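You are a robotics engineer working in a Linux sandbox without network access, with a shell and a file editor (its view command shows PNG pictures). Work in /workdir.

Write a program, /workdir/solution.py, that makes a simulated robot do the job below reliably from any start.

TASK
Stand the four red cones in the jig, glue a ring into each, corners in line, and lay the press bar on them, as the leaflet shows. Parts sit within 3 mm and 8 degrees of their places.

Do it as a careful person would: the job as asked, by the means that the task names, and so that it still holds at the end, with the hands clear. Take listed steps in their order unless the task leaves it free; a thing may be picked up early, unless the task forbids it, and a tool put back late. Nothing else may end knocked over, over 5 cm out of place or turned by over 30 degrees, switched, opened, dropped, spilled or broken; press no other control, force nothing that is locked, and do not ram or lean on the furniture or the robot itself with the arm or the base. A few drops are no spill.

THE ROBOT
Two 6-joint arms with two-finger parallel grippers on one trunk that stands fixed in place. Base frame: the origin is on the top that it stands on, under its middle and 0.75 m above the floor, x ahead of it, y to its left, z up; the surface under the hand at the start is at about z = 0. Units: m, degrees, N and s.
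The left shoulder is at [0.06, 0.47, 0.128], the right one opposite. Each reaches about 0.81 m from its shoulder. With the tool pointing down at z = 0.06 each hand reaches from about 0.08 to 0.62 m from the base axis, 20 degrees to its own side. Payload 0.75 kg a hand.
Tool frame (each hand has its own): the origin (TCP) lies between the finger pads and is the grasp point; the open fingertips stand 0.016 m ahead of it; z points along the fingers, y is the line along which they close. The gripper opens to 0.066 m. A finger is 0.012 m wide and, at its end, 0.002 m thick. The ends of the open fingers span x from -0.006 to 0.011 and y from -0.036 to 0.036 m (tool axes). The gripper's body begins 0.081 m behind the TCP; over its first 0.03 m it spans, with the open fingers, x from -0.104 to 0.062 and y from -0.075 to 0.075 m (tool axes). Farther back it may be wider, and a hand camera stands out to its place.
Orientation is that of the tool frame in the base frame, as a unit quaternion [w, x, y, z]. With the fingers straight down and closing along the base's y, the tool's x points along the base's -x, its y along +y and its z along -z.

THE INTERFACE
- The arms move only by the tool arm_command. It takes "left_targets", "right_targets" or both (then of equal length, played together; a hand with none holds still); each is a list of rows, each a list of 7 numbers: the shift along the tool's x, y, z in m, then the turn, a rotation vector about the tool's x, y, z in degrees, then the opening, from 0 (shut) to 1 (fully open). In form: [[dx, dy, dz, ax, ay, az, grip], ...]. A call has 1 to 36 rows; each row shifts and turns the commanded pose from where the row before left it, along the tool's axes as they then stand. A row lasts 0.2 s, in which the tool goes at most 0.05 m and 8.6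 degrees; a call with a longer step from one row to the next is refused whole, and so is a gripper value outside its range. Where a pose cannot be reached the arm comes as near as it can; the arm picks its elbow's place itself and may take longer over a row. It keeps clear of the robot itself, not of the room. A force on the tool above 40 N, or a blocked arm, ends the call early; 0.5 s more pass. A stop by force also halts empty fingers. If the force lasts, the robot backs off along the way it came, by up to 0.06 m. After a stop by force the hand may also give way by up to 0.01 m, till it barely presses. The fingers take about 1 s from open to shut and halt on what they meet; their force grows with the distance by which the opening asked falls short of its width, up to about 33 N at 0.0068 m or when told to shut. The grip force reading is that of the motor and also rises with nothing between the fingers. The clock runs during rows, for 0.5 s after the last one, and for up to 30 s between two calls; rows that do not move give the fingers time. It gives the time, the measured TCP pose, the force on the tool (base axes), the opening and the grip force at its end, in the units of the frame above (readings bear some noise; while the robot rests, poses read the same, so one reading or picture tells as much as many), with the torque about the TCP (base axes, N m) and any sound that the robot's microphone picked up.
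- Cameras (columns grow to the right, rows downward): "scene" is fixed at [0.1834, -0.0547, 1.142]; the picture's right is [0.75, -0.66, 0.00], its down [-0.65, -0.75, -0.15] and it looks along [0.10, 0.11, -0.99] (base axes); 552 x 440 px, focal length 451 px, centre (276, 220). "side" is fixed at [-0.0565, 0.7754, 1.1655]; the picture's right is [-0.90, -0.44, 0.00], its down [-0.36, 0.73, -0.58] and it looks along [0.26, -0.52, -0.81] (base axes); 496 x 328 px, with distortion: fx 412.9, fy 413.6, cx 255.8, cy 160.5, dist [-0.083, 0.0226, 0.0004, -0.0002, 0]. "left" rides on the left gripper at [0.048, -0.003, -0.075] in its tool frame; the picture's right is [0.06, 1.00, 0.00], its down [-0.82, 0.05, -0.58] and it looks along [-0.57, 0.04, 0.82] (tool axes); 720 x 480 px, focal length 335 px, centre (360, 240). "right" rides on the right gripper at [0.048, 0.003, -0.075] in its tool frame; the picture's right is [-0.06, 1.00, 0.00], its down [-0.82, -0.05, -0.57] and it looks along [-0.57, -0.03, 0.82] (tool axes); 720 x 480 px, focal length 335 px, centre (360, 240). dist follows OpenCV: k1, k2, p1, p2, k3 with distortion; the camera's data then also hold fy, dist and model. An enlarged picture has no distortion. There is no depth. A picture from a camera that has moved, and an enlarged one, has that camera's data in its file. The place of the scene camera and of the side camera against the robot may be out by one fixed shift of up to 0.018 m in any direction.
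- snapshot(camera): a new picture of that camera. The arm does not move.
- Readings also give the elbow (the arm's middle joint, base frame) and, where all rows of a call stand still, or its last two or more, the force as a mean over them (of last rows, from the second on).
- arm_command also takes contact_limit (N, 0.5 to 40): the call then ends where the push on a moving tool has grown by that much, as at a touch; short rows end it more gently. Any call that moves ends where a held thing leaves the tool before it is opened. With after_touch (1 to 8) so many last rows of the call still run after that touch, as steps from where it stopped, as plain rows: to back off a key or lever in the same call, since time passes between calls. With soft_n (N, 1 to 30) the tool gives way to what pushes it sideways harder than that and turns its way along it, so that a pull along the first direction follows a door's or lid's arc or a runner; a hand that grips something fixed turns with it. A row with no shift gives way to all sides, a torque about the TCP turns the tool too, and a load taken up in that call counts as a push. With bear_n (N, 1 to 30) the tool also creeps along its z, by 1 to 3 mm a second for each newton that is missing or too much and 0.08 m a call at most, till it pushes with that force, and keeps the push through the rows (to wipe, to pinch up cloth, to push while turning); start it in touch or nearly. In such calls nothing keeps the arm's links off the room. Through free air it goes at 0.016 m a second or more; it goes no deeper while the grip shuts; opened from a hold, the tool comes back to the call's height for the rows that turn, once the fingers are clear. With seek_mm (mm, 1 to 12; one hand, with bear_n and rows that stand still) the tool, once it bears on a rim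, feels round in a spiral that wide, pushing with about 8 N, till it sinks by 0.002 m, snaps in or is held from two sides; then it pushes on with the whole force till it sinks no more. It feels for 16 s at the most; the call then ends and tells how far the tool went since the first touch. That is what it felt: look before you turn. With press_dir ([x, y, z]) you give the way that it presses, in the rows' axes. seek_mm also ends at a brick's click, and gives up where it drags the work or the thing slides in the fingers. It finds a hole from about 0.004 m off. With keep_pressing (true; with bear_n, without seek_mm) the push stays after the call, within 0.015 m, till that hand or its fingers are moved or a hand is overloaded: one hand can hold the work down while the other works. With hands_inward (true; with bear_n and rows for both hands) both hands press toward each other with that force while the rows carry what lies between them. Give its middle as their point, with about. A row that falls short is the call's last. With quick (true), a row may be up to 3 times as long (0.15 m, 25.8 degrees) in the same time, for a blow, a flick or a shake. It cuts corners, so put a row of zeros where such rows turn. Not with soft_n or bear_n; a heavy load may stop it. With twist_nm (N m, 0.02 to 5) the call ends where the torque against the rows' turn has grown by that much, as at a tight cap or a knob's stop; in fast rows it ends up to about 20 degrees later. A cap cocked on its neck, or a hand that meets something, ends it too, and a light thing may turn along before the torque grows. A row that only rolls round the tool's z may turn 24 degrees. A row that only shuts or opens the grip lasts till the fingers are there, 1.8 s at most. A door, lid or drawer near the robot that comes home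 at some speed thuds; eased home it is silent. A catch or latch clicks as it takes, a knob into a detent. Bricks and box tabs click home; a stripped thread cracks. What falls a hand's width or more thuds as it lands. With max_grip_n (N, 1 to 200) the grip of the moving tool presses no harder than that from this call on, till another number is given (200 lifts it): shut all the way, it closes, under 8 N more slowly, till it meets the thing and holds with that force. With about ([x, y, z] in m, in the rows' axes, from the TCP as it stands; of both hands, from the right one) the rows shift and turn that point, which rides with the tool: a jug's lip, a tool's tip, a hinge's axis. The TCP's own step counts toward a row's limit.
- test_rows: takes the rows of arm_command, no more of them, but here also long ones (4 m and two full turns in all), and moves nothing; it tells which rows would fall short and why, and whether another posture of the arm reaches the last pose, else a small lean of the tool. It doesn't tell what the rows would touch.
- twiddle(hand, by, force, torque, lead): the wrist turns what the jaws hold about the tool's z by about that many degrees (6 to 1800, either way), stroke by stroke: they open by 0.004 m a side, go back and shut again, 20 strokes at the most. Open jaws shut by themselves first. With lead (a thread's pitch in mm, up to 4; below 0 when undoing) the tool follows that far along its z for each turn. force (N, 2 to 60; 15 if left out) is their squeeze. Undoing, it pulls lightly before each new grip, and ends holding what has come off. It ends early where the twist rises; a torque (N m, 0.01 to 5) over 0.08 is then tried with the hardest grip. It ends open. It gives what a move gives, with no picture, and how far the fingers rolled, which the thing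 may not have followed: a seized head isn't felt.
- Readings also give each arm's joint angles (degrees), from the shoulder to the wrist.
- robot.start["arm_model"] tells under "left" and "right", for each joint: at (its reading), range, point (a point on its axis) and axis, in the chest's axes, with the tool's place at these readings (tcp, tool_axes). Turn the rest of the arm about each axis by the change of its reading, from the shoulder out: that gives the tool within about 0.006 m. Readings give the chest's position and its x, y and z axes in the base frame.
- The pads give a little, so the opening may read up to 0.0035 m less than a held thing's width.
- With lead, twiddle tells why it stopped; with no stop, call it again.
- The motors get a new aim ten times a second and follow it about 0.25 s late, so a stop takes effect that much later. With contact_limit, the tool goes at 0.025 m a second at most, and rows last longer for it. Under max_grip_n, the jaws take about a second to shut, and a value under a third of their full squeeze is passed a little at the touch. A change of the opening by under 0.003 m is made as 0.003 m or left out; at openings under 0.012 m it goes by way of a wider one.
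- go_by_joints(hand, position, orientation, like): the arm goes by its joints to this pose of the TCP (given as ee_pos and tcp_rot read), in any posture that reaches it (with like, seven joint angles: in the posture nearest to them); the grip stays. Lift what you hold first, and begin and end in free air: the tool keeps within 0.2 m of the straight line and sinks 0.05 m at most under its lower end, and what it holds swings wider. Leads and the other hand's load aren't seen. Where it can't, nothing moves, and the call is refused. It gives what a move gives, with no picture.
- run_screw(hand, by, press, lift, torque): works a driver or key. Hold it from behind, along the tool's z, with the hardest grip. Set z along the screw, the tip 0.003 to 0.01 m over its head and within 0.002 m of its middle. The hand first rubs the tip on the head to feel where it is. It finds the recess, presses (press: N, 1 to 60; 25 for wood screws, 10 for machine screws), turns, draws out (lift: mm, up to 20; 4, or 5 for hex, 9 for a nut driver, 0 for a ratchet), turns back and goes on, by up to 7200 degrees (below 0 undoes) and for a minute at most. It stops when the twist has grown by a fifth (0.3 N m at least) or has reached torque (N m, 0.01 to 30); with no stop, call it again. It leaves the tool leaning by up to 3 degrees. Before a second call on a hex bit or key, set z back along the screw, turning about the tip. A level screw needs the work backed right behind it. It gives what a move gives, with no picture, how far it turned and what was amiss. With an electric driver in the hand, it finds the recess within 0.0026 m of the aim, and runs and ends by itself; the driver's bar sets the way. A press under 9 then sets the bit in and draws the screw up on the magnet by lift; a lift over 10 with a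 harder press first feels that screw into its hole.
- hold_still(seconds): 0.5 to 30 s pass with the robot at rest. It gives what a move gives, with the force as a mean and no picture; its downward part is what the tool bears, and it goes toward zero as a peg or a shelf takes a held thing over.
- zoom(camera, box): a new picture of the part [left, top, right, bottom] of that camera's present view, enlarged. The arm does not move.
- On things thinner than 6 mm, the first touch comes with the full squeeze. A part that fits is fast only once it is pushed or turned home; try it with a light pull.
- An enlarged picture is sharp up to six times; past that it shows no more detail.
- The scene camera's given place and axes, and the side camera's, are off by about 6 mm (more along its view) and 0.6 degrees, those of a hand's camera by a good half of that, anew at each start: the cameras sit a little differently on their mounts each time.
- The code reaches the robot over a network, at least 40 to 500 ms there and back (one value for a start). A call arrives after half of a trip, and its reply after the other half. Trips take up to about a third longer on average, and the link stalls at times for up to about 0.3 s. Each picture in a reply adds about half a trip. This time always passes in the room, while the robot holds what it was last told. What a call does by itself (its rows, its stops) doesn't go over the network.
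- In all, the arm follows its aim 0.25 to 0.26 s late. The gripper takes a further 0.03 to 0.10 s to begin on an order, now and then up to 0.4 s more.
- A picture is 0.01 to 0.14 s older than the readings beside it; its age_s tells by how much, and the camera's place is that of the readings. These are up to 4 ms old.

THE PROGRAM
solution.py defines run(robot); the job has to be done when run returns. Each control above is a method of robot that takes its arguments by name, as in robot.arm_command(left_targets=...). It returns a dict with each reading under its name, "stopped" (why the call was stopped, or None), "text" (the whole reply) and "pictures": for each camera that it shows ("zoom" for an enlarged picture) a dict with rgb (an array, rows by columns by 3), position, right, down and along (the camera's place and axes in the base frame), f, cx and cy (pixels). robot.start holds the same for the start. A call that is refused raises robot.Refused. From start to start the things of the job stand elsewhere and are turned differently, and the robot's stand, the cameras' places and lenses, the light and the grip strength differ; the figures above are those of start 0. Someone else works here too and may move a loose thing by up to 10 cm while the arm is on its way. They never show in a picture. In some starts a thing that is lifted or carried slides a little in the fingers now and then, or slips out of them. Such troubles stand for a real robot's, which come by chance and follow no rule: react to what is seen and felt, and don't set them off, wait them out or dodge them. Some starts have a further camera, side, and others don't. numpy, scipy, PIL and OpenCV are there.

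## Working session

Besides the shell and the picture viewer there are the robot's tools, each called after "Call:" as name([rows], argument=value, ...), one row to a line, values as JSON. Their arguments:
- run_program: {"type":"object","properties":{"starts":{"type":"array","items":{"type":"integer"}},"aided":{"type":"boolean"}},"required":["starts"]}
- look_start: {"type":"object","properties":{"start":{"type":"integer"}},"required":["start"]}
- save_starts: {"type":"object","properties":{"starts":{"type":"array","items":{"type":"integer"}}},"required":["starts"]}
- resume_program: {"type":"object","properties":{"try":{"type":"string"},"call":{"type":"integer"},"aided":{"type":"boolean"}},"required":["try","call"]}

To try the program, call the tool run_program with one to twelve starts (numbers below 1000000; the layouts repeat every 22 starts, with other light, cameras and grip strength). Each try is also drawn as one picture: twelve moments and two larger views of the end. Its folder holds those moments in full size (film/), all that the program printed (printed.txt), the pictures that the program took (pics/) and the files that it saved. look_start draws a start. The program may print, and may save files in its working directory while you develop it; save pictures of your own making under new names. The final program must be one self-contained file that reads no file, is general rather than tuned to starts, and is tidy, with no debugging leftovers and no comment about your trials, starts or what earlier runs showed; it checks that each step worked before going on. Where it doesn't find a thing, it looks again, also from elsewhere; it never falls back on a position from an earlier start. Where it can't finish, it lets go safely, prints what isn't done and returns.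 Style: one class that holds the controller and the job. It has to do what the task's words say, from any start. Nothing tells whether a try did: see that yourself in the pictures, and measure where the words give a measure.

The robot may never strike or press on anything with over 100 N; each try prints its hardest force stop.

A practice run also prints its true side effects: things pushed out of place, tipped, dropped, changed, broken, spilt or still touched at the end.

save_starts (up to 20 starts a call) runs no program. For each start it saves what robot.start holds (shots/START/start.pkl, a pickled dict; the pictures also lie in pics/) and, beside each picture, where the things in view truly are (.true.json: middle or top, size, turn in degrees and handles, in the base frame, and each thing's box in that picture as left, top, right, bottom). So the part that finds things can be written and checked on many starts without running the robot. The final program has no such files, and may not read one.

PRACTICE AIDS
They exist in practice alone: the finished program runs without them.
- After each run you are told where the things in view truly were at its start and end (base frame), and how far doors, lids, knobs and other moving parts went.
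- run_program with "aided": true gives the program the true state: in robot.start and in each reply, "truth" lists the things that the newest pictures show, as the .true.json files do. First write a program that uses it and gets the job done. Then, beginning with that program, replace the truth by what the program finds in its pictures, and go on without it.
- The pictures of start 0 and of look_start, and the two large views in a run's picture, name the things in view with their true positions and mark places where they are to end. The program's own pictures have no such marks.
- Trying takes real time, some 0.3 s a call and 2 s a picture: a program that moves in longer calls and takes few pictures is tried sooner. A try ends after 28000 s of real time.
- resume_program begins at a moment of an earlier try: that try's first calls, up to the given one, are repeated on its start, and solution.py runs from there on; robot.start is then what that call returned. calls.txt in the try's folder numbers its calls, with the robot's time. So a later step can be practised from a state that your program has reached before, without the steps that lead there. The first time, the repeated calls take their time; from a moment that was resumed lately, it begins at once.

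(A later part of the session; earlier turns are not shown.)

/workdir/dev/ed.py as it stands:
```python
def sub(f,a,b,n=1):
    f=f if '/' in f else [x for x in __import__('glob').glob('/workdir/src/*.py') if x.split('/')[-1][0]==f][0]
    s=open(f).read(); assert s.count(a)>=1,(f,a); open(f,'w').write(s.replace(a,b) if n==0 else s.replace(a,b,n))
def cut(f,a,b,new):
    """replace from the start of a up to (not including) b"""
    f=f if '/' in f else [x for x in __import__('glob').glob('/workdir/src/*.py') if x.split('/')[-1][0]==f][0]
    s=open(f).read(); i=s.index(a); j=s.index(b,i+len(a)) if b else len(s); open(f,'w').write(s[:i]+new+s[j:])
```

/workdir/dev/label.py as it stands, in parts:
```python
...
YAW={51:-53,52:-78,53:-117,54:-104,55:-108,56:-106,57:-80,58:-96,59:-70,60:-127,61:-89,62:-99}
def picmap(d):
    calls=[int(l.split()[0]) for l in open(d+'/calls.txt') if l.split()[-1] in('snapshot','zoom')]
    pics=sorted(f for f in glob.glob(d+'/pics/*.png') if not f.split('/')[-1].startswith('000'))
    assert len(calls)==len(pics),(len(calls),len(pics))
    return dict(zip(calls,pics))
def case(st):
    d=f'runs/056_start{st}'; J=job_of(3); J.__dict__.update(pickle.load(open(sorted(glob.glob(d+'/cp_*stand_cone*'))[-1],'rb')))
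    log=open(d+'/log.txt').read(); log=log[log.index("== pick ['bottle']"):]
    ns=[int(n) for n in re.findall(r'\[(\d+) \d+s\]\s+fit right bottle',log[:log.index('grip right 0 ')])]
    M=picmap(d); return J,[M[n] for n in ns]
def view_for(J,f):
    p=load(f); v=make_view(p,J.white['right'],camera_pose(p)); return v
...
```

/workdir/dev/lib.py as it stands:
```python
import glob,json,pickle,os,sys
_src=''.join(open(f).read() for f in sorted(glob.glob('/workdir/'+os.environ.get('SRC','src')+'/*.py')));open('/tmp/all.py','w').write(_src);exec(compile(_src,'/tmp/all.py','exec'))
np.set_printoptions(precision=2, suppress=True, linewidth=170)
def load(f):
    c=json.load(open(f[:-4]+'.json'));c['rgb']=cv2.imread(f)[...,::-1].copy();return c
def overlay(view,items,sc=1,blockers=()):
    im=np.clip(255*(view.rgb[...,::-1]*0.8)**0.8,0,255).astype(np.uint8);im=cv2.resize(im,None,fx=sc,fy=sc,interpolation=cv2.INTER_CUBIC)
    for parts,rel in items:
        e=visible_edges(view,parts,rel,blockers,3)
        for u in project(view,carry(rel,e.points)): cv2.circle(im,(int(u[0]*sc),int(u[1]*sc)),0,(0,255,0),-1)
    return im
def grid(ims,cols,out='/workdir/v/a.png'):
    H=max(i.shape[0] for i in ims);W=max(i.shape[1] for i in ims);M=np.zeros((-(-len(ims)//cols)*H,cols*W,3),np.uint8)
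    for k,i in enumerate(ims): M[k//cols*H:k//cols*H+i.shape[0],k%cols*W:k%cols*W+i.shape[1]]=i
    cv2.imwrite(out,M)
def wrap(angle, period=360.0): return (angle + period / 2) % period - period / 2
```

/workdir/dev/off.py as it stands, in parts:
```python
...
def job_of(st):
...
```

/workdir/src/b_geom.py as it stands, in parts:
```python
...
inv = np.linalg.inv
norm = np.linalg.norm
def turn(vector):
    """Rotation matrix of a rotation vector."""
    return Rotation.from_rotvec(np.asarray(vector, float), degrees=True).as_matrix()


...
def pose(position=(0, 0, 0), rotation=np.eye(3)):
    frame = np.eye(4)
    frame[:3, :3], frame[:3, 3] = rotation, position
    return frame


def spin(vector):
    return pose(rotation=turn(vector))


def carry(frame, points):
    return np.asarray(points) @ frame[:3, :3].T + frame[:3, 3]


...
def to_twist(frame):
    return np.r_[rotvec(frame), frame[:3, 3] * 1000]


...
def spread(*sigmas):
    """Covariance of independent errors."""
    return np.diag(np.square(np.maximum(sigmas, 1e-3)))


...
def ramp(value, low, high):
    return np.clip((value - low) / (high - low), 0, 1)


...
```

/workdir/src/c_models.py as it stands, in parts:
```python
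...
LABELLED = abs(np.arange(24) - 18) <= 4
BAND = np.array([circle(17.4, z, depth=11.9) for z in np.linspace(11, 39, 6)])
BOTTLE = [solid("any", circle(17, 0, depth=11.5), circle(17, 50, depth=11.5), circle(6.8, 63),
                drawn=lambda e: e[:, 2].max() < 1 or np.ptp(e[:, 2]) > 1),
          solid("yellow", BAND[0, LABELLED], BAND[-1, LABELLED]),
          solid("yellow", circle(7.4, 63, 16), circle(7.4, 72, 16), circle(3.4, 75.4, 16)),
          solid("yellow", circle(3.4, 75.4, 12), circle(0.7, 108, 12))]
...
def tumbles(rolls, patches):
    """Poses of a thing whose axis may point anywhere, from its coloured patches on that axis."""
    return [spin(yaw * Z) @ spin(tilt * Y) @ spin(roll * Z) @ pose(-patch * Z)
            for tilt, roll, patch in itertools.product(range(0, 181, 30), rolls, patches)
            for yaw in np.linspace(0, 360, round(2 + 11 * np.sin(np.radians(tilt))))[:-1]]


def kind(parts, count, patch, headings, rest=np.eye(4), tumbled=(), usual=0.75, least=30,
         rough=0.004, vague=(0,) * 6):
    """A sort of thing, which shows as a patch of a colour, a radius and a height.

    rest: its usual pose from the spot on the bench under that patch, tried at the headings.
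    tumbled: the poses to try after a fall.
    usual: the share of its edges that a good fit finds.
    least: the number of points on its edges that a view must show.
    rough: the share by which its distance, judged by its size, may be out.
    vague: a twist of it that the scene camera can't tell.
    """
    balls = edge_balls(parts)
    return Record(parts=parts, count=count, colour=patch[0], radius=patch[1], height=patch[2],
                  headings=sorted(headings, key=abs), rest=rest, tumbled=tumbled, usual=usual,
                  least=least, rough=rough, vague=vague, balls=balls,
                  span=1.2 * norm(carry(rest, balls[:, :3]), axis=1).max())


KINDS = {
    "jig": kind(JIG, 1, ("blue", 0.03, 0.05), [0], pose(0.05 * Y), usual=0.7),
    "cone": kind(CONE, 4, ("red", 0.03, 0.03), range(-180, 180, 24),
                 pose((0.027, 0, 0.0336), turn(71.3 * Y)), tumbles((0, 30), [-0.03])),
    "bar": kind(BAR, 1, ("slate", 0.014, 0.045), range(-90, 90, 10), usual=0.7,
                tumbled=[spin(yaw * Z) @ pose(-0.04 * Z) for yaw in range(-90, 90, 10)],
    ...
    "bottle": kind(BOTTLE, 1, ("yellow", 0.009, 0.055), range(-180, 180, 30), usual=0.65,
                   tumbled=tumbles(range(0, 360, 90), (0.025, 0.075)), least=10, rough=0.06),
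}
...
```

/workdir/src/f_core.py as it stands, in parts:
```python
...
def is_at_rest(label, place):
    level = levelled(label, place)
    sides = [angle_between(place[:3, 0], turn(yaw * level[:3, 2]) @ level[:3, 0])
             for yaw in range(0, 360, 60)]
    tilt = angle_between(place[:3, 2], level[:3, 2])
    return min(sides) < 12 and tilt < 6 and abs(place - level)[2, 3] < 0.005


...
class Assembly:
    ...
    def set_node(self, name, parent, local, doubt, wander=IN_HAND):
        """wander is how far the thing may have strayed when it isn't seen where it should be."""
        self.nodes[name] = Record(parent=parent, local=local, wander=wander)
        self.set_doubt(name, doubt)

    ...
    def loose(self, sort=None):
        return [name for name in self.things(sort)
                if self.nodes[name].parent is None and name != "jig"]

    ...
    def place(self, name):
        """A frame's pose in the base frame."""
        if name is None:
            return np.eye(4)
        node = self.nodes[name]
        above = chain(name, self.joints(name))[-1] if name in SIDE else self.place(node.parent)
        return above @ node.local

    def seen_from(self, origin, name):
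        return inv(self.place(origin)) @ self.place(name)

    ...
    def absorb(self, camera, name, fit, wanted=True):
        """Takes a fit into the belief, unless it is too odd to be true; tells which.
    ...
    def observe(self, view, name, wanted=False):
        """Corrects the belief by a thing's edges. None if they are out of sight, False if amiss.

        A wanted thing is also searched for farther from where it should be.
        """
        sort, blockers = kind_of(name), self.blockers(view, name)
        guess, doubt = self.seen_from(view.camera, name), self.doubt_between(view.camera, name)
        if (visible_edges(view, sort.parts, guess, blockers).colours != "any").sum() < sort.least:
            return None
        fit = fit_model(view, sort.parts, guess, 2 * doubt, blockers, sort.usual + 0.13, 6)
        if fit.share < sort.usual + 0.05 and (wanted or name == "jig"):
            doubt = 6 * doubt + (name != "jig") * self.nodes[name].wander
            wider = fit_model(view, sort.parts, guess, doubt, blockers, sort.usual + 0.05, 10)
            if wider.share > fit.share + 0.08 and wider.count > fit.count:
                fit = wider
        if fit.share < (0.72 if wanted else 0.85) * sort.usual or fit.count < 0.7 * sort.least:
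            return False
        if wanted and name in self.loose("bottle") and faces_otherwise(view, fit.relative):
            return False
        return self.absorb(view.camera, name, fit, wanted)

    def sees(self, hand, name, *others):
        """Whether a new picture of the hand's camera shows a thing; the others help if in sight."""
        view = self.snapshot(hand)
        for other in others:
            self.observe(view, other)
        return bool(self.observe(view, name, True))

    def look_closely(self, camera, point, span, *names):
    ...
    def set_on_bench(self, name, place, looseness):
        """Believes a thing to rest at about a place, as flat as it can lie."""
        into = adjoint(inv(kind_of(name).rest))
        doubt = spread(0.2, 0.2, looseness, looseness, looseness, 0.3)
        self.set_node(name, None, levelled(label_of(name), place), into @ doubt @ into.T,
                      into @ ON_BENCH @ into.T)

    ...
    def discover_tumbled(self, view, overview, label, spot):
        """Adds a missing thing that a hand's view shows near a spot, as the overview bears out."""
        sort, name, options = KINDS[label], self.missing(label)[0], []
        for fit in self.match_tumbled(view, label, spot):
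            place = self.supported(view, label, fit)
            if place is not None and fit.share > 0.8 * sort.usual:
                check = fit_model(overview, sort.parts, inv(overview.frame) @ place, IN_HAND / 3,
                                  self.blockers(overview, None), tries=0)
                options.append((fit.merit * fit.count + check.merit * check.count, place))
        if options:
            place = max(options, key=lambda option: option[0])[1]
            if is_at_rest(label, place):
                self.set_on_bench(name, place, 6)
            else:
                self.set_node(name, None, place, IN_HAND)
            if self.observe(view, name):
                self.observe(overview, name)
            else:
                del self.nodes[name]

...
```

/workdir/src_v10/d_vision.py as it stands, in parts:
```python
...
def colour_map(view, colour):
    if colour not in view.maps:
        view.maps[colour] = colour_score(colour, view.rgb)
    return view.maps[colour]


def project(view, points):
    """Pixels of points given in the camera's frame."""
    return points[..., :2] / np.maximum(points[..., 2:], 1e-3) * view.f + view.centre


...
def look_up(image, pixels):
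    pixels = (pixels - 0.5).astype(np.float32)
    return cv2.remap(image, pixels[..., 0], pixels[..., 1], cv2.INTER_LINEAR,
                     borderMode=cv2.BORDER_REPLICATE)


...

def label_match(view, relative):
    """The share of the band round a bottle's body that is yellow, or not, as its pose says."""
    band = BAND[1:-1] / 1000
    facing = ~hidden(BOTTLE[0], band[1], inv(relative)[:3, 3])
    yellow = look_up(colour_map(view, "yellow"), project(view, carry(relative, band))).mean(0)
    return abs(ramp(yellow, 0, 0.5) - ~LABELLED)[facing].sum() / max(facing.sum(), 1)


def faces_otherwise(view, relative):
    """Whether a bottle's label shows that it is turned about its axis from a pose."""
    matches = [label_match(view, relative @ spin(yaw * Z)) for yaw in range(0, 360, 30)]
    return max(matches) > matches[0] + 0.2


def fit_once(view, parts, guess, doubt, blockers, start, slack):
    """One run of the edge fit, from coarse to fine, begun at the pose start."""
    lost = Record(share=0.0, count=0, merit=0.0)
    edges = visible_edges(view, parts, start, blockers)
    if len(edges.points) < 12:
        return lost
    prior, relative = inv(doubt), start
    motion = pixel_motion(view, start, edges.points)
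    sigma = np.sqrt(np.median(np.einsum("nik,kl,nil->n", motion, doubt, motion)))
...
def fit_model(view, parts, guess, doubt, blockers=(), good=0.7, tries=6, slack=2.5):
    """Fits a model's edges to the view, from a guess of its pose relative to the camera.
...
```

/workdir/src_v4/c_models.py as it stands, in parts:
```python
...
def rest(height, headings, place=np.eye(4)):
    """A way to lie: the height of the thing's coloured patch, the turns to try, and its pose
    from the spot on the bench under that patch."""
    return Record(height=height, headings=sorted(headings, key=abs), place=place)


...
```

```bash
cd /workdir; cat dev/label.py dev/label4.py dev/off.py; ls runs/058_start74 | head -50; ls runs/058_start74 | grep cp_
```

```text
exec(open('/workdir/dev/off.py').read())
import re
YAW={51:-53,52:-78,53:-117,54:-104,55:-108,56:-106,57:-80,58:-96,59:-70,60:-127,61:-89,62:-99}
def picmap(d):
    calls=[int(l.split()[0]) for l in open(d+'/calls.txt') if l.split()[-1] in('snapshot','zoom')]
    pics=sorted(f for f in glob.glob(d+'/pics/*.png') if not f.split('/')[-1].startswith('000'))
    assert len(calls)==len(pics),(len(calls),len(pics))
    return dict(zip(calls,pics))
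def case(st):
    d=f'runs/056_start{st}'; J=job_of(3); J.__dict__.update(pickle.load(open(sorted(glob.glob(d+'/cp_*stand_cone*'))[-1],'rb')))
    log=open(d+'/log.txt').read(); log=log[log.index("== pick ['bottle']"):]
    ns=[int(n) for n in re.findall(r'\[(\d+) \d+s\]\s+fit right bottle',log[:log.index('grip right 0 ')])]
    M=picmap(d); return J,[M[n] for n in ns]
def view_for(J,f):
    p=load(f); v=make_view(p,J.white['right'],camera_pose(p)); return v
if __name__=='__main__':
  ims=[]
  for st in YAW:
    J,fs=case(st); P=pose(J.place('bottle')[:3,3],turn(YAW[st]*Z))
    best=None
    for f in fs[-2:]:
      v=view_for(J,f)
      fit=fit_model(v,BOTTLE,inv(v.frame)@P,spread(4,4,.3,14,14,14),good=.9,tries=12)
      if fit.share and (best is None or fit.share>best[0].share-.05): best=fit,v
    if not best: print(st,'lost'); continue
    fit,v=best; P=v.frame@fit.relative
    th,z=np.meshgrid(np.radians(np.arange(-200,20,1.)),np.arange(60,-1,-.5))
    pts=np.dstack([17*np.cos(th),11.5*np.sin(th),z])/1000
    nrm=np.dstack([np.cos(th)/17,np.sin(th)/11.5,0*z])@P[:3,:3].T
    W=carry(P,pts); im=look_up(v.rgb,pixel_of(v,W))*(((v.frame[:3,3]-W)*nrm).sum(2)>0)[...,None]
    im=cv2.resize((255*(im[...,::-1]*.8).clip(0,1)).astype(np.uint8),None,fx=2,fy=2)
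    for a in (-150,-120,-90,-60,-30): im[:,2*(a+200)]=(255,0,0)
    for h in (10,20,30,40,50): im[4*(60-h)]=(255,0,0)
    ims.append(cv2.putText(im,f'{st} {fit.share:.2f}',(5,20),0,.6,(255,0,255),2))
  grid(ims,3)
exec(open('/workdir/dev/label.py').read().split("if __name__")[0])
for st in YAW:
    J,fs=case(st); P0=J.place('bottle')
    for f in fs[:1]+fs[-1:]:
        v=view_for(J,f); s=f'{st}'
        R=fit_model(v,BOTTLE,inv(v.frame)@pose(P0[:3,3],turn(YAW[st]*Z)),spread(3,3,3,10,10,10),good=.8,tries=12).relative
        for dy in (0,20,-20,45,-45,90,-90,135,-135,180):
            fit=fit_model(v,BOTTLE,R@spin(dy*Z),spread(2,2,10,5,5,5),good=.78)
            if fit.share: s+=f' {to_twist(inv(R)@fit.relative)[2]:4.0f}/{fit.share:.2f}/{label_match(v,fit.relative):.1f}{"X" if faces_otherwise(v,fit.relative) else " "}'
        print(s)
exec(open('/workdir/dev/lib.py').read())
import time
def truth_of(st):
    T={}
    for f in glob.glob(f'shots/{st}/pics/*true.json'):
        for t in json.load(open(f))['things']: T[(t['name'],*t['centre'])]=t
    return list(T.values())
def job_of(st):
    S=pickle.load(open(f'shots/{st}/start.pkl','rb'));J=Assembly(Record(start=S));n={}
    T=truth_of(st);c=np.array([t['centre'] for t in T if 'cone' in t['name']])
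    J.set_on_bench('jig',pose((c[:,0].min()+.013,c[:,1].min()-.308,0)),1)
    for t in T:
        k=[k for k in KINDS if k in t['name']]
        if not k: continue
        k=k[0];name=J.missing(k)[0]
        if k=='cone':
            R=turn((t['yaw']-90)*Z)@turn(71.3*Y);F=pose(t['centre']+R[:,2]*.0495,R)
        else: F=pose([*t['centre'][:2],0],turn((t['yaw']-(0 if k=='bottle' else 90))*Z))
        J.set_on_bench(name,F,1); J.homes[name]=J.seen_from("jig",name)
    for h in SIDE: J.arms[h].reading=PARKED.copy()
    return J
def seated(st):
    J=job_of(st)
    for k,n in enumerate(J.things('cone')): J.set_node(n,'jig',pose((0,SOCKET_Y[k],SEAT_HEIGHT["cone"])),SLACK); J.seated['cone',k]=n
    return J
calls.txt
cp_029_prepare.pkl
cp_040_pick.pkl
cp_048_stand_cone.pkl
cp_062_pick.pkl
cp_071_stand_cone.pkl
cp_084_pick.pkl
cp_092_stand_cone.pkl
cp_103_pick.pkl
cp_111_stand_cone.pkl
cp_125_pick.pkl
cp_151_pick.pkl
cp_160_glue_ring.pkl
cp_174_pick.pkl
cp_197_pick.pkl
cp_205_glue_ring.pkl
cp_217_pick.pkl
cp_240_pick.pkl
cp_249_glue_ring.pkl
cp_260_pick.pkl
cp_265_recover.pkl
cp_271_search.pkl
cp_283_search.pkl
cp_293_search.pkl
cp_306_search.pkl
cp_316_search.pkl
cp_326_search.pkl
cp_328_recover.pkl
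cp_342_search.pkl
cp_352_search.pkl
cp_366_search.pkl
cp_376_search.pkl
cp_391_search.pkl
cp_393_recover.pkl
cp_413_recover.pkl
cp_425_pick.pkl
cp_448_pick.pkl
cp_456_glue_ring.pkl
cp_470_pick.pkl
cp_475_recover.pkl
cp_482_search.pkl
cp_492_pick.pkl
cp_498_put_back.pkl
cp_508_pick.pkl
cp_532_lay_bar.pkl
cp_534_recover.pkl
film
film.png
log.txt
o021_left.jpg
cp_029_prepare.pkl
cp_040_pick.pkl
cp_048_stand_cone.pkl
cp_062_pick.pkl
cp_071_stand_cone.pkl
cp_084_pick.pkl
cp_092_stand_cone.pkl
cp_103_pick.pkl
cp_111_stand_cone.pkl
cp_125_pick.pkl
cp_151_pick.pkl
cp_160_glue_ring.pkl
cp_174_pick.pkl
cp_197_pick.pkl
cp_205_glue_ring.pkl
cp_217_pick.pkl
cp_240_pick.pkl
cp_249_glue_ring.pkl
cp_260_pick.pkl
cp_265_recover.pkl
cp_271_search.pkl
cp_283_search.pkl
cp_293_search.pkl
cp_306_search.pkl
cp_316_search.pkl
cp_326_search.pkl
cp_328_recover.pkl
cp_342_search.pkl
cp_352_search.pkl
cp_366_search.pkl
cp_376_search.pkl
cp_391_search.pkl
cp_393_recover.pkl
cp_413_recover.pkl
cp_425_pick.pkl
cp_448_pick.pkl
cp_456_glue_ring.pkl
cp_470_pick.pkl
cp_475_recover.pkl
cp_482_search.pkl
cp_492_pick.pkl
cp_498_put_back.pkl
cp_508_pick.pkl
cp_532_lay_bar.pkl
cp_534_recover.pkl
```

```bash
cd /workdir; ./lg 058_start74 200 | sed -n 590,720p; cat dev/lib.py; cat dev/sheet.py
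```

```text
 offsets {'left': array([0.46, -0.14, 0.15, -1.67, 1.2 , -0.29]), 'right': array([0.77, -0.31, 0.38, -2.82, 1.11, 1.91])}
[250 444s] fit scene jig sh 0.77 n 72 odd 0 d [0. 0. 0. -0. 0. 0.] local 
[250 444s] fit scene bar sh 0.95 n 42 odd 0 d [0. -0. -0. 0. -0.1 -0.] local 
[250 444s] fit scene ring 3 sh 0.70 n 16 odd 0 d [0. -0. -0. -0.1 -0.1 -0.] local 
[250 444s] MISS scene camera bottle
[251 444s] fit scene bottle sh 0.71 n 47 odd 0 d [0. 0. 0.3 1.6 1.1 0.] local 
[251 444s] == glue_ring [0]
[251 444s] grasp right ring 3 [181.94 -380.53 0.03] head -166 slant 15 on thing 15 at 24 tips 9 cpu 0.3
[251 444s] == pick ['bottle']
[251 444s] bead r s0 c194 az-150 t35 h7 cpu 1.9
[251 444s] bead r s0 c277 az150 t25 h-8 cpu 2.5
[251 444s] bead r s0 c405 az150 t25 h-10 cpu 2.5
[251 444s] bead r s0 c193 az-150 t35 h7 cpu 2.2
[251 444s] bead r s0 c277 az150 t25 h-8 cpu 2.2
[251 444s] bead r s0 c405 az150 t25 h-10 cpu 2.0
[251 444s] bead r s0 c157 az-150 t35 h5 cpu 1.6
[251 444s] bead r s0 c158 az-150 t35 h5 cpu 1.6
[251 444s] grasp right bottle [362.91 -346.15 0.] head 100 slant 68 on thing 68 at 48 tips 34 cpu 17.5
[251 444s] route 62 gap 19 cpu 0.1
[252 470s] r q [-21. 23. 115. 54. 91. -146.] dq [-77. 17.1 25.2 44.9 20. -110.7] e [-0.4 -1.07 -0.43 0.82 -0.49 0.02] flip [0 1 1 1 0 -1] mm [6.6 -2.7 6.2] w 65.9
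[253 470s] fit right jig sh 0.81 n 144 odd 1 d [0.2 -0.1 0.1 0.3 -0.8 0.8] local 
[253 470s] fit right bottle sh 0.86 n 125 odd 3 d [0.1 -0.1 -3.8 -1. -0.7 0.9] local 
[254 472s] r q [-16. 22. 123. 60. 84. -149.] dq [5. -0.5 8. 5.8 -7.1 -2.6] e [-0.13 -0.02 -0.33 -0.03 0.21 -0.21] flip [1 -1 0 0 -1 0] mm [1.5 -1.1 1.2] w 65.9
[255 472s] fit right bottle sh 0.74 n 143 odd 1 d [-0. 0. 0.7 -0.4 -0.3 0.6] local 
[256 475s] r q [-11. 23. 125. 64. 80. -150.] dq [5.1 1.1 2.2 3.8 -3.6 -1.2] e [0.05 -0.07 0.35 0.06 -0.37 0.15] flip [0 1 0 0 0 0] mm [-1.1 0.3 -1.2] w 65.9
[257 475s] fit right bottle sh 0.70 n 167 odd 2 d [0.1 0. 0.6 -0.2 0.1 0.3] local 
[258 478s] grip right 0 {'max_grip_n': 19} 0.0204 18.3
[259 479s] r q [-11. 18. 125. 63. 82. -145.] dq [-0. -5.1 -0.2 -0.8 2.4 4.8] e [0.01 -0.1 0.14 -0.44 -0.09 -0.1] flip [0 -1 -1 -1 1 1] mm [-1.7 -0.4 -0.9] w 20.4
[259 479s] AT bottle [82.18 -162.8 22.17] rot [-0.3 -0.42 -81.84] miss 2.2 F [-2.2, -0.4, -4.3]
[260 479s] fit right bottle sh 0.64 n 131 odd 1 d [0.2 0.7 1.1 -0.6 -0.7 0.2] local [149.4 -3.4 -99.3 41.3 -0.9 18.6] 
[260 479s] CHECKPOINT 260_pick call 260
 offsets {'left': array([0.46, -0.14, 0.16, -1.67, 1.2 , -0.29]), 'right': array([0.78, -0.3 , 0.39, -2.82, 1.09, 1.93])}
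[260 479s] == lay_bead ['right', 0]
[260 479s] bead r s0 c154 az180 t25 h-0 cpu 1.4
[260 479s] route 94 gap 24 cpu 0.2
 STOP stopped in row 4 (right hand): the held thing left the tool; the commanded pose is now the measured one | time_s: 484.4 / left_ee_pos: [0.2907, 0.4723, 0.3888] / left_tcp_rot: [0.096, 0.007, 0.9
[262 486s] FORGET bottle
[262 486s] !! TROUBLE the bottle slipped out of the fingers
[262 486s] == recover []
[264 490s] grip right 0.066 {} 0.0659 0.0
[264 490s] route 78 gap 60 cpu 0.0
[265 494s] r q [-0. -22. 82. 1. 112. -1.] dq [3.9 -23.9 -42.6 -50.3 29.4 136.8] e [-0.47 -0.31 0.5 0.94 0.14 -0.58] flip [0 0 0 0 0 0] mm [-2.3 1.2 -1.3] w 65.9
[265 494s] CHECKPOINT 265_recover call 265
 offsets {'left': array([0.46, -0.14, 0.16, -1.67, 1.2 , -0.29]), 'right': array([0.78, -0.3 , 0.39, -2.82, 1.09, 1.93])}
[266 494s] fit scene jig sh 0.85 n 112 odd 0 d [0. 0. 0. -0. 0. -0.] local 
[266 494s] fit scene bar sh 0.89 n 98 odd 0 d [-0. -0. 0. -0.1 0.1 -0.] local 
[266 494s] fit scene ring 3 sh 0.75 n 33 odd 0 d [0. -0. -0.1 0. 0. -0.] local 
[267 494s] fit scene jig sh 0.83 n 110 odd 0 d [0. 0. 0. -0. 0. -0.] local 
[267 494s] fit scene bar sh 0.89 n 98 odd 0 d [-0. 0. -0. -0. 0. -0.] local 
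[267 494s] fit scene ring 3 sh 0.75 n 33 odd 0 d [0. -0. -0. 0. 0. -0.] local 
[267 494s] == search ['bottle']
[269 494s] LOOK [354. -340. 55.]
[269 494s] route 24 gap 60 cpu 0.0
[270 498s] r q [25. 4. 91. -1. 95. -5.] dq [25.2 25.6 9.5 -1.8 -17.5 -4.7] e [0.41 0.75 -0.78 -0.39 0.3 0.47] flip [0 1 1 0 -1 -1] mm [2.2 2.3 -0.7] w 65.9
[271 498s] fit right jig sh 0.68 n 159 odd 1 d [-0.3 0.1 0.1 -0.5 -2. -1.5] local 
[271 498s] TUMBLE bottle [350. -336.] ['0.67/38/0.36/t4', '0.59/34/0.37/t4', '0.64/37/0.34/t8', '0.66/38/0.32/t4'] cpu 33.2
[271 498s] fit right bottle sh 0.67 n 38 odd 0 d [-0.6 0.1 -0.4 -0.8 0.4 -0.7] local 
[271 498s] fit scene bottle sh 0.78 n 53 odd 1 d [-0.2 0.3 -0.3 0.4 0.1 2.4] local 
[271 498s] FOUND bottle [350.67 -335.28 58.01] on jig [72.33 -302.53 59.29] tilt 7 head -118 rest False
[271 498s] CHECKPOINT 271_search call 271
 offsets {'left': array([0.45, -0.14, 0.16, -1.67, 1.2 , -0.29]), 'right': array([0.78, -0.31, 0.4 , -2.81, 1.06, 1.93])}
[271 498s] == put_back ['bottle', 0]
[271 498s] == pick ['bottle']
[272 530s] grip left 0.05 {} 0.0496 0.1
[273 531s] grip right 0.05 {} 0.05 0.0
[273 531s] rest right bottle c0 [0. -0. -0. -0. -0. 1.] cpu 0.0
[273 531s] grasp right bottle [353.79 -329.43 4.42] head 140 slant 37 on thing 36 at 48 tips 34 cpu 5.3
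[273 531s] route 24 gap 33 cpu 0.0
[274 540s] r q [3. 18. 96. 25. 94. 27.] dq [-21.9 14.1 3.9 25.9 -0.2 32.] e [-0.2 -0.58 -0.06 0.59 -0.05 -0.41] flip [-1 0 0 1 0 1] mm [1.2 0.7 4.4] w 50.0
[275 540s] MISS right camera bottle
[275 540s] FORGET bottle
[277 540s] fit scene jig sh 0.83 n 110 odd 0 d [0. 0. 0. -0. 0. 0.] local 
[277 540s] fit scene bar sh 0.91 n 100 odd 0 d [0. -0. 0. 0. 0. -0.] local 
[277 540s] fit scene ring 3 sh 0.77 n 34 odd 0 d [0. 0. -0. -0. 0. -0.] local 
[277 540s] route 30 gap 60 cpu 0.0
[278 544s] r q [-0. -23. 83. 0. 112. 0.] dq [-3.3 -39.9 -13.5 -24.9 17.6 -26.7] e [-0.34 -0.66 0.64 0.26 -0.05 0.05] flip [0 -1 -1 -1 1 -1] mm [-3.2 -0.5 -0.5] w 50.0
[279 544s] fit scene jig sh 0.83 n 110 odd 0 d [0. 0. 0. -0. 0. -0.] local 
[279 544s] fit scene bar sh 0.90 n 99 odd 0 d [-0. -0. -0. -0. 0. -0.] local 
[279 544s] fit scene ring 3 sh 0.75 n 33 odd 0 d [0. -0. 0. -0. 0. -0.] local 
[279 544s] == search ['bottle']
[281 544s] LOOK [354. -340. 55.]
[281 544s] route 24 gap 60 cpu 0.0
[282 548s] r q [21. 3. 92. 3. 94. 21.] dq [20.8 25.2 10.3 3.2 -18. 20.4] e [0.2 0.69 -0.85 -0.37 0.4 0.25] flip [1 1 1 1 -1 1] mm [2.6 0.9 -0.] w 50.0
[283 548s] fit right jig sh 0.96 n 51 odd 0 d [-0.1 -0. -0.1 0.6 -0.5 -0.5] local 
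[283 548s] TUMBLE bottle [350. -336.] ['0.64/37/0.35/t5', '0.56/32/0.39/t3', '0.66/38/0.33/t7', '0.66/39/0.31/t8'] cpu 30.4
[283 548s] fit right bottle sh 0.62 n 36 odd 0 d [-0.3 0.1 -0.3 -0.5 -0.6 -0.1] local 
[283 548s] fit scene bottle sh 0.74 n 50 odd 1 d [-0.3 0.4 0.4 0.3 0.3 2.1] local 
[283 548s] FOUND bottle [350.89 -335.52 57.58] on jig [72.58 -302.78 58.89] tilt 7 head -129 rest False
[283 548s] CHECKPOINT 283_search call 283
 offsets {'left': array([0.45, -0.14, 0.16, -1.67, 1.2 , -0.29]), 'right': array([0.78, -0.31, 0.4 , -2.8 , 1.06, 1.92])}
[283 548s] rest right bottle c0 [0. -0. -0. -0. -0. 1.] cpu 0.0
[283 548s] grasp right bottle [355.17 -330.22 4.01] head 139 slant 36 on thing 36 at 48 tips 34 cpu 5.1
[283 548s] route 18 gap 37 cpu 0.0
[284 580s] r q [4. 17. 97. 24. 93. 27.] dq [-17.2 13.7 5. 21.1 -1.6 7.1] e [0.18 0.19 -0.03 -0.01 -0.2 -0.31] flip [-1 0 0 0 0 0] mm [0.4 1.1 -1.4] w 50.0
[285 580s] MISS right camera bottle
[285 580s] FORGET bottle
[287 580s] fit scene jig sh 0.83 n 110 odd 0 d [0. 0. 0. -0. 0. -0.] local 
[287 580s] fit scene bar sh 0.89 n 98 odd 0 d [-0. 0. -0. 0. -0. -0.] local 
[287 580s] fit scene ring 3 sh 0.75 n 33 odd 0 d [0. -0. 0. 0. 0. -0.] local 
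[287 580s] route 30 gap 60 cpu 0.0
[288 585s] r q [-0. -23. 83. 0. 112. 0.] dq [-3.6 -39.2 -15. -24.2 19.5 -27.5] e [-0.33 -0.65 0.66 0.25 0.03 0.17] flip [0 -1 -1 -1 1 -1] mm [-3.5 -0.5 -0.7] w 50.0
[289 585s] fit scene jig sh 0.84 n 111 odd 0 d [0. 0. 0. -0. 0. -0.] local 
[289 585s] fit scene bar sh 0.88 n 97 odd 0 d [-0. -0. 0. 0. 0. -0.] local 
[289 585s] fit scene ring 3 sh 0.77 n 34 odd 0 d [0. -0. 0. 0. 0. -0.] local 
[289 585s] == search ['bottle']
[291 585s] LOOK [354. -340. 55.]
[291 585s] route 30 gap 60 cpu 0.0
[292 589s] r q [22. -21. 118. 1. 73. -8.] dq [22.2 0.7 36.4 1.2 -39. -8.6] e [0.3 0.77 -0.9 -0.51 0.44 0.26] flip [1 1 1 1 -1 0] mm [2.9 0.9 1.2] w 50.0
[293 589s] fit right jig sh 0.77 n 179 odd 2 d [-0.2 -0.2 -0.1 0.7 0.5 -0.9] local 
[293 589s] TUMBLE bottle [358. -332.] ['0.73/69/0.29/t0', '0.71/67/0.29/t0', '0.71/67/0.29/t0', '0.72/68/0.27/t0'] cpu 31.5
[293 589s] fit right bottle sh 0.70 n 69 odd 1 d [-0. -0. -6.1 0.2 -0.2 -0.] local 
[293 589s] fit scene bottle sh 0.74 n 58 odd 0 d [-0. 0. 0.2 0.3 0.4 0.1] local 
[293 589s] FOUND bottle [350.75 -337.77 54.] on jig [72.49 -305.13 55.28] tilt 0 head -87 rest True
[293 589s] CHECKPOINT 293_search call 293
 offsets {'left': array([0.45, -0.15, 0.17, -1.66, 1.2 , -0.29]), 'right': array([0.79, -0.3 , 0.39, -2.8 , 1.06, 1.91])}
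[293 589s] rest right bottle c0 [0. -0. -0. -0. -0. 1.] cpu 0.0
[293 589s] grasp right bottle [350.75 -337.77 0.] head 102 slant 48 on thing 48 at 46 tips 35 cpu 4.9
[293 589s] route 37 gap 43 cpu 0.0
[294 623s] r q [-13. 9. 119. 43. 80. 46.] dq [-34.7 30.8 -0.2 41.8 7.5 55.] e [-0.03 -0.48 0.59 0.38 -0.47 -0.58] flip [-1 0 0 0 1 1] mm [-0.8 0.8 0.4] w 50.0
[295 623s] fit right jig sh 0.91 n 41 odd 0 d [0. -0.1 -0. 0.1 0.6 0.2] local 
[295 623s] fit right bottle sh 0.74 n 84 odd 2 d [0.1 -0. -0.1 -0.7 -1.6 -0.3] local 
[296 625s] r q [-8. 11. 123. 47. 74. 45.] dq [4.9 1.8 4.8 3.6 -7.2 -1.9] e [-0.01 0.22 -0.29 0.01 0.18 0.3] flip [1 0 0 0 -1 -1] mm [1.1 -0.1 0.1] w 50.0
[297 625s] MISS right camera bottle
[298 628s] r q [-13. 9. 119. 43. 80. 46.] dq [-5. -2.1 -4.2 -3.8 7. 1.6] e [0.18 -0. 0.56 0.32 -0.34 0.14] flip [-1 -1 -1 -1 1 1] mm [-1.7 2. -1.7] w 50.0
[298 628s] FORGET bottle
[300 628s] fit scene jig sh 0.84 n 111 odd 0 d [0. 0. 0. -0. 0. -0.] local 
[300 628s] fit scene bar sh 0.89 n 98 odd 0 d [-0. -0. -0. 0. -0. -0.] local 
[300 628s] fit scene ring 3 sh 0.75 n 33 odd 0 d [0. 0. 0.1 0. -0. -0.] local 
[300 628s] route 30 gap 60 cpu 0.0
[301 633s] r q [-1. -23. 82. -0. 112. -0.] dq [12.5 -31.1 -37.4 -43.3 31.8 -46.4] e [-0.76 -0.7 0.04 -0.17 0.25 -0.2] flip [1 0 0 0 0 -1] mm [-4. -3.5 2.5] w 50.0
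[302 633s] fit scene jig sh 0.84 n 111 odd 0 d [0. 0. 0. -0. 0. -0.] local 
import glob,json,pickle,os,sys
_src=''.join(open(f).read() for f in sorted(glob.glob('/workdir/'+os.environ.get('SRC','src')+'/*.py')));open('/tmp/all.py','w').write(_src);exec(compile(_src,'/tmp/all.py','exec'))
np.set_printoptions(precision=2, suppress=True, linewidth=170)
def load(f):
    c=json.load(open(f[:-4]+'.json'));c['rgb']=cv2.imread(f)[...,::-1].copy();return c
def overlay(view,items,sc=1,blockers=()):
    im=np.clip(255*(view.rgb[...,::-1]*0.8)**0.8,0,255).astype(np.uint8);im=cv2.resize(im,None,fx=sc,fy=sc,interpolation=cv2.INTER_CUBIC)
    for parts,rel in items:
        e=visible_edges(view,parts,rel,blockers,3)
        for u in project(view,carry(rel,e.points)): cv2.circle(im,(int(u[0]*sc),int(u[1]*sc)),0,(0,255,0),-1)
    return im
def grid(ims,cols,out='/workdir/v/a.png'):
    H=max(i.shape[0] for i in ims);W=max(i.shape[1] for i in ims);M=np.zeros((-(-len(ims)//cols)*H,cols*W,3),np.uint8)
    for k,i in enumerate(ims): M[k//cols*H:k//cols*H+i.shape[0],k%cols*W:k%cols*W+i.shape[1]]=i
    cv2.imwrite(out,M)
def wrap(angle, period=360.0): return (angle + period / 2) % period - period / 2
import cv2,numpy as np,sys,glob
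d=sys.argv[1]; fs=[(glob.glob(f'runs/{d}/o{int(k):03d}_*')+glob.glob(f'runs/{d}/pics/{int(k)-1:03d}_*.png'))[0] for k in sys.argv[2:]]
cols=2 if len(fs)<=4 else 3; W,H=(720,480) if cols==2 else (540,360)
ims=[cv2.putText(cv2.resize(cv2.imread(f),(W,H)),f.split('/')[-1],(5,20),0,.6,(255,0,255),2) for f in fs]
while len(ims)%cols: ims.append(0*ims[0])
cv2.imwrite('v/a.png',np.vstack([np.hstack(ims[i:i+cols]) for i in range(0,len(ims),cols)]))
```

```bash
cd /workdir; ls runs/058_start74 | grep -E '^o(26|27|28|29)'; python3 dev/sheet.py 058_start74 266 267 268 269 271 273 274 275 297
```

```text
o260_right.jpg
o266_scene.jpg
o267_scene.jpg
o269_scene.jpg
o271_right.jpg
o275_right.jpg
o277_scene.jpg
o279_scene.jpg
o281_scene.jpg
o283_right.jpg
o285_right.jpg
o287_scene.jpg
o289_scene.jpg
o291_scene.jpg
o293_right.jpg
o295_right.jpg
o297_right.jpgTraceback (most recent call last):
  File "/workdir/dev/sheet.py", line 2, in <module>
    d=sys.argv[1]; fs=[(glob.glob(f'runs/{d}/o{int(k):03d}_*')+glob.glob(f'runs/{d}/pics/{int(k)-1:03d}_*.png'))[0] for k in sys.argv[2:]]
                       ~~~~~~~~~~~~~~~~~~~~~~~~~~~~~~~~~~~~~~~~~~~~~~~~~~~~~~~~~~~~~~~~~~~~~~~~~~~~~~~~~~~~~~~~~^^^
IndexError: list index out of range
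```

```bash
cd /workdir; python3 dev/sheet.py 058_start74 269 271 275 285 293 295 297 291 260
```

```text
(no output)
```

View /workdir/v/a.png

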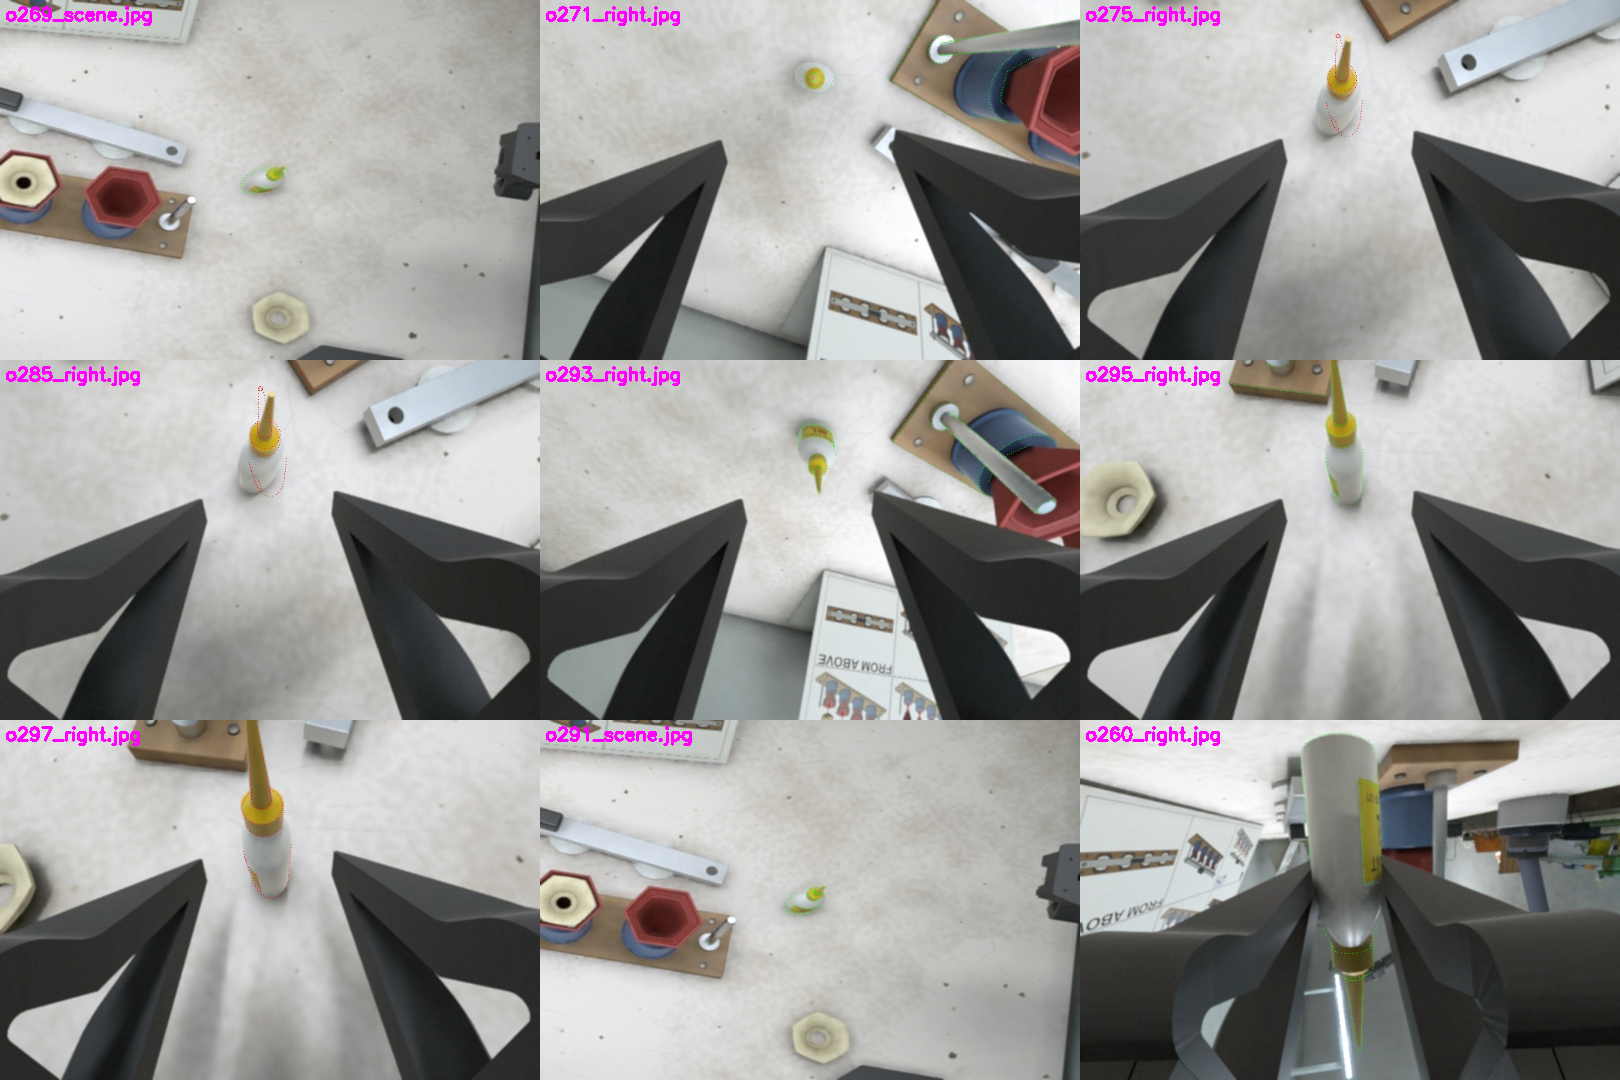

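```bash
cd /workdir; cp -r src src_v11; cat > /tmp/e1.py <<'EOF'
exec(open('/workdir/dev/ed.py').read())
cut('d','def label_match(view, relative):','def fit_once','''def label_match(view, relative):
    """The share of the band round a bottle's body that is yellow, or not, as its pose says."""
    band = BAND[1:-1] / 1000
    outward, sight = band[1] / band[1].max(0) ** 2 * [1, 1, 0], inv(relative)[:3, 3] - band[1]
    facing = ramp((outward * sight).sum(1) / norm(outward, axis=1) / norm(sight, axis=1), 0, 0.5)
    yellow = look_up(colour_map(view, "yellow"), project(view, carry(relative, band))).mean(0)
    return (facing @ abs(ramp(yellow, 0, 0.5) - ~LABELLED) + 0.5) / (facing.sum() + 1)


def label_turn(view, relative):
    """The turn about its axis, if any, for which a bottle's label plainly calls."""
    return max(range(0, 360, 30),
               key=lambda yaw: label_match(view, relative @ spin(yaw * Z)) + 0.2 * (yaw == 0))


''')
sub('f','''        if wanted and name in self.loose("bottle") and faces_otherwise(view, fit.relative):
            return False
        return self.absorb(view.camera, name, fit, wanted)
''','''        return self.absorb(view.camera, name, fit, wanted)

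    def read_label(self, view):
        """Turns the belief about the loose bottle to where a view shows its label."""
        node, yaw = self.nodes["bottle"], label_turn(view, self.seen_from(view.camera, "bottle"))
        if yaw:
            self.set_node("bottle", None, node.local @ spin(yaw * Z), node.wander, node.wander)
            self.observe(view, "bottle")
''')
sub('f','''        return bool(self.observe(view, name, True))
''','''        seen = bool(self.observe(view, name, True))
        if seen and name in self.loose("bottle"):
            self.read_label(view)
        return seen
''')
sub('f','''    return min(sides) < 12 and tilt < 6 and abs(place - level)[2, 3] < 0.005
''','''    return (max(min(sides) / 2, tilt) < KINDS[label].steady
            and abs(place - level)[2, 3] < 0.005 + tilt / 4000)
''')
sub('f','self.set_on_bench(name, place, 6)','self.set_on_bench(name, place, sort.steady)')
sub('c','''         rough=0.004, vague=(0,) * 6):''','''         rough=0.004, vague=(0,) * 6, steady=6):''')
sub('c','''    vague: a twist of it that the scene camera can't tell.
''','''    vague: a twist of it that the scene camera can't tell.
    steady: the tilt, as it is seen, up to which it is taken to be at rest.
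''')
sub('c','least=least, rough=rough, vague=vague, balls=balls,','least=least, rough=rough, vague=vague, steady=steady, balls=balls,')
sub('c','''                   tumbled=tumbles(range(0, 360, 90), (0.025, 0.075)), least=10, rough=0.06),''','''                   tumbled=tumbles(range(0, 360, 90), (0.025, 0.075)), least=10, rough=0.06,
                   steady=18),''')
EOF
python3 /tmp/e1.py
cat > dev/label5.py <<'EOF'
exec(open('/workdir/dev/label.py').read().split("if __name__")[0])
def row(J,f,P,tag):
    v=view_for(J,f); s=tag
    R=fit_model(v,BOTTLE,inv(v.frame)@P,spread(3,3,3,10,10,10),good=.8,tries=12).relative
    for dy in (0,20,-20,45,-45,90,-90,135,-135,180):
        fit=fit_model(v,BOTTLE,R@spin(dy*Z),spread(2,2,10,5,5,5),good=.78)
        if fit.share:
            a=to_twist(inv(R)@fit.relative)[2]; y=label_turn(v,fit.relative)
            if y:
                f2=fit_model(v,BOTTLE,fit.relative@spin(y*Z),2*spread(1,1,14,8,8,2),good=.78)
                s+=f' {a:4.0f}>{to_twist(inv(R)@f2.relative)[2]:4.0f}/{f2.share:.2f}'
            else: s+=f' {a:4.0f}     /{fit.share:.2f}'
    print(s,flush=True)
d='runs/058_start74'; J=job_of(3); J.__dict__.update(pickle.load(open(d+'/cp_293_search.pkl','rb'))); M=picmap(d)
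for n in (275,285,295,297): row(J,M[n],J.place('bottle'),f'{n}')
for st in YAW:
    J,fs=case(st); P0=J.place('bottle')
    for f in fs[:1]+fs[-1:]: row(J,f,pose(P0[:3,3],turn(YAW[st]*Z)),f' {st}')
EOF
OMP_NUM_THREADS=1 python3 dev/label5.py
```

```text
275   -0     /0.67   18     /0.59  -18     /0.54   44> -45/0.58  -45     /0.62   90> -61/0.56  -90     /0.61  135> -48/0.62 -135     /0.53  180> -59/0.58
285   -1     /0.65   18     /0.66  -18     /0.54   47> -42/0.53  -45     /0.57   90> -61/0.62  -90     /0.60  136> -46/0.63 -134     /0.58  179> -60/0.57
295   -1     /0.78   18>  -3/0.81  -13     /0.76   45> -75/0.68  -44     /0.66   90>  -2/0.77  -89     /0.67  127> -14/0.75 -134     /0.67  180>  -2/0.79
297   -0     /0.70   15> -61/0.60  -21     /0.64   42> -94/0.58  -39     /0.61   91>  -9/0.69  -89     /0.63  136> -58/0.58 -141     /0.64  180>  -1/0.69
 51   -1     /0.93   -0     /0.92   -2     /0.94   59     /0.78   -3     /0.93   65>  -1/0.93  -72>  -2/0.93  150>  -1/0.93 -140>  -1/0.93  179>  -1/0.93
 51   -0     /0.84   -0     /0.84   -1     /0.84    0     /0.85   -1     /0.84   58     /0.69 -131>  -0/0.84  138>  -0/0.84 -134>  -0/0.84 -178>  -0/0.84
 52   -1     /0.88   -1     /0.88  -15     /0.80   -0     /0.88  -29     /0.70  108>  -1/0.87  -89     /0.64  115>  -1/0.88 -145     /0.64 -178>  -1/0.87
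 52   -0     /0.78   -0     /0.78   -0     /0.78   -0     /0.77  -31     /0.61  111>  -0/0.78  -91     /0.53  155>  -0/0.85 -156>  -0/0.85 -172> -32/0.63
 53   -0     /0.82    0     /0.81   -1     /0.80    1     /0.81  -32     /0.65  110>  -1/0.79  -92     /0.52  122>  -0/0.82 -144     /0.57 -179>  -0/0.83
 53    0     /0.68    0     /0.69   -0     /0.69    0     /0.69  -29     /0.65  115>  -0/0.68  -88     /0.40  117>  -0/0.68 -146     /0.49 -173>-147/0.57
 54   -3     /0.70    1     /0.71  -10     /0.64   49> -10/0.64  -46     /0.66   93>  -3/0.70  -82     /0.72  132> -10/0.64 -134> -11/0.62  177> -80/0.68
 54   -1     /0.69    0     /0.69   -5     /0.67   12     /0.66   -9     /0.77   87>  -2/0.72  -80     /0.63  169>  -5/0.73 -102     /0.47  179>  -4/0.73
 55   -0     /0.89    2     /0.89   -2     /0.89   29>  -2/0.91   -4     /0.88   91>  -0/0.88  -91     /0.57  131>  -3/0.91 -140     /0.69 -177>  -2/0.90
 55   -0     /0.84    0     /0.81    0     /0.81    0     /0.81   -7     /0.70   64>-138/0.59  -87     /0.54  130>  -0/0.84 -152>-134/0.60 -178>  -0/0.83
 56   -1     /0.83   -0     /0.84   -1     /0.83    3     /0.83   -2     /0.82   87>  -0/0.85  -68>  -1/0.82  119>  -1/0.84 -135     /0.69 -172>  -1/0.84
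 56   -2     /0.66    0     /0.73   -2     /0.64    0     /0.72  -40>  -2/0.61   96>   0/0.73  -75     /0.57   97>  -0/0.72 -173>  -2/0.69 -176>  -2/0.66
 57   -1     /0.87   -0     /0.87   -1     /0.88    0     /0.87   -2     /0.88   89>  -1/0.87  -92     /0.56  124>  -1/0.89 -141     /0.64  179>  -1/0.87
 57   -0     /0.83   -0     /0.82   -1     /0.81   21>  -0/0.82   -1     /0.83   38>  -1/0.81 -118     /0.56  128>  -1/0.82 -144     /0.52 -170>  -1/0.81
 58    0     /0.86    1     /0.95    0     /0.87    1     /0.94  -43>   0/0.85   92>   0/0.87  -52>   1/0.95  118>   0/0.87 -135     /0.63 -177>   0/0.86
 58    0     /0.78    0     /0.77    0     /0.78    0     /0.77  -61>   0/0.78   85>   0/0.78  -69>   0/0.79  118>   0/0.78 -175>   0/0.77 -177>   0/0.77
 59   -1     /0.87   -0     /0.88  -18     /0.78   -0     /0.87  -37     /0.75  107>  -1/0.87  -89     /0.64  119>  -1/0.87 -150     /0.68 -174> -29/0.70
 59   -0     /0.82   -0     /0.83   -0     /0.83   20     /0.63   -1     /0.84  119>  -0/0.83  -91     /0.65  120>  -0/0.84 -151>  -0/0.81 -175>  -0/0.83
 60   -3     /0.83    5     /0.78  -19     /0.85   30     /0.68  -35     /0.84   89> -26/0.84  -91     /0.53  144>  -3/0.82 -137>  -5/0.81  177> -27/0.83
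 60   -4     /0.79    5     /0.70  -16     /0.76   15     /0.63  -35     /0.74  112> -19/0.77  -57     /0.53  145> -23/0.75 -143> -18/0.75  175> -19/0.76
 61   -0     /0.88   -0     /0.89   -1     /0.89    0     /0.89   -1     /0.88  111>  -1/0.88  -90     /0.60  121>  -0/0.88 -149>  -1/0.89 -177>  -1/0.88
 61   -0     /0.79   -0     /0.78  -15     /0.79    0     /0.78   -0     /0.78  116>  -0/0.81  -84     /0.57  119>  -0/0.80 -153>  -0/0.81 -175>  -0/0.79
 62   -3     /0.78   -1     /0.71   -9     /0.72   49>-100/0.72  -42     /0.71   79> -11/0.71 -101     /0.68  139> -10/0.82 -132     /0.50  177> -12/0.69
 62   -2     /0.72   -2     /0.72   -3     /0.71   -0     /0.72   -5     /0.68   97>  -3/0.71  -87     /0.53  169> -80/0.56 -170>  -2/0.68  179>  -3/0.71
```

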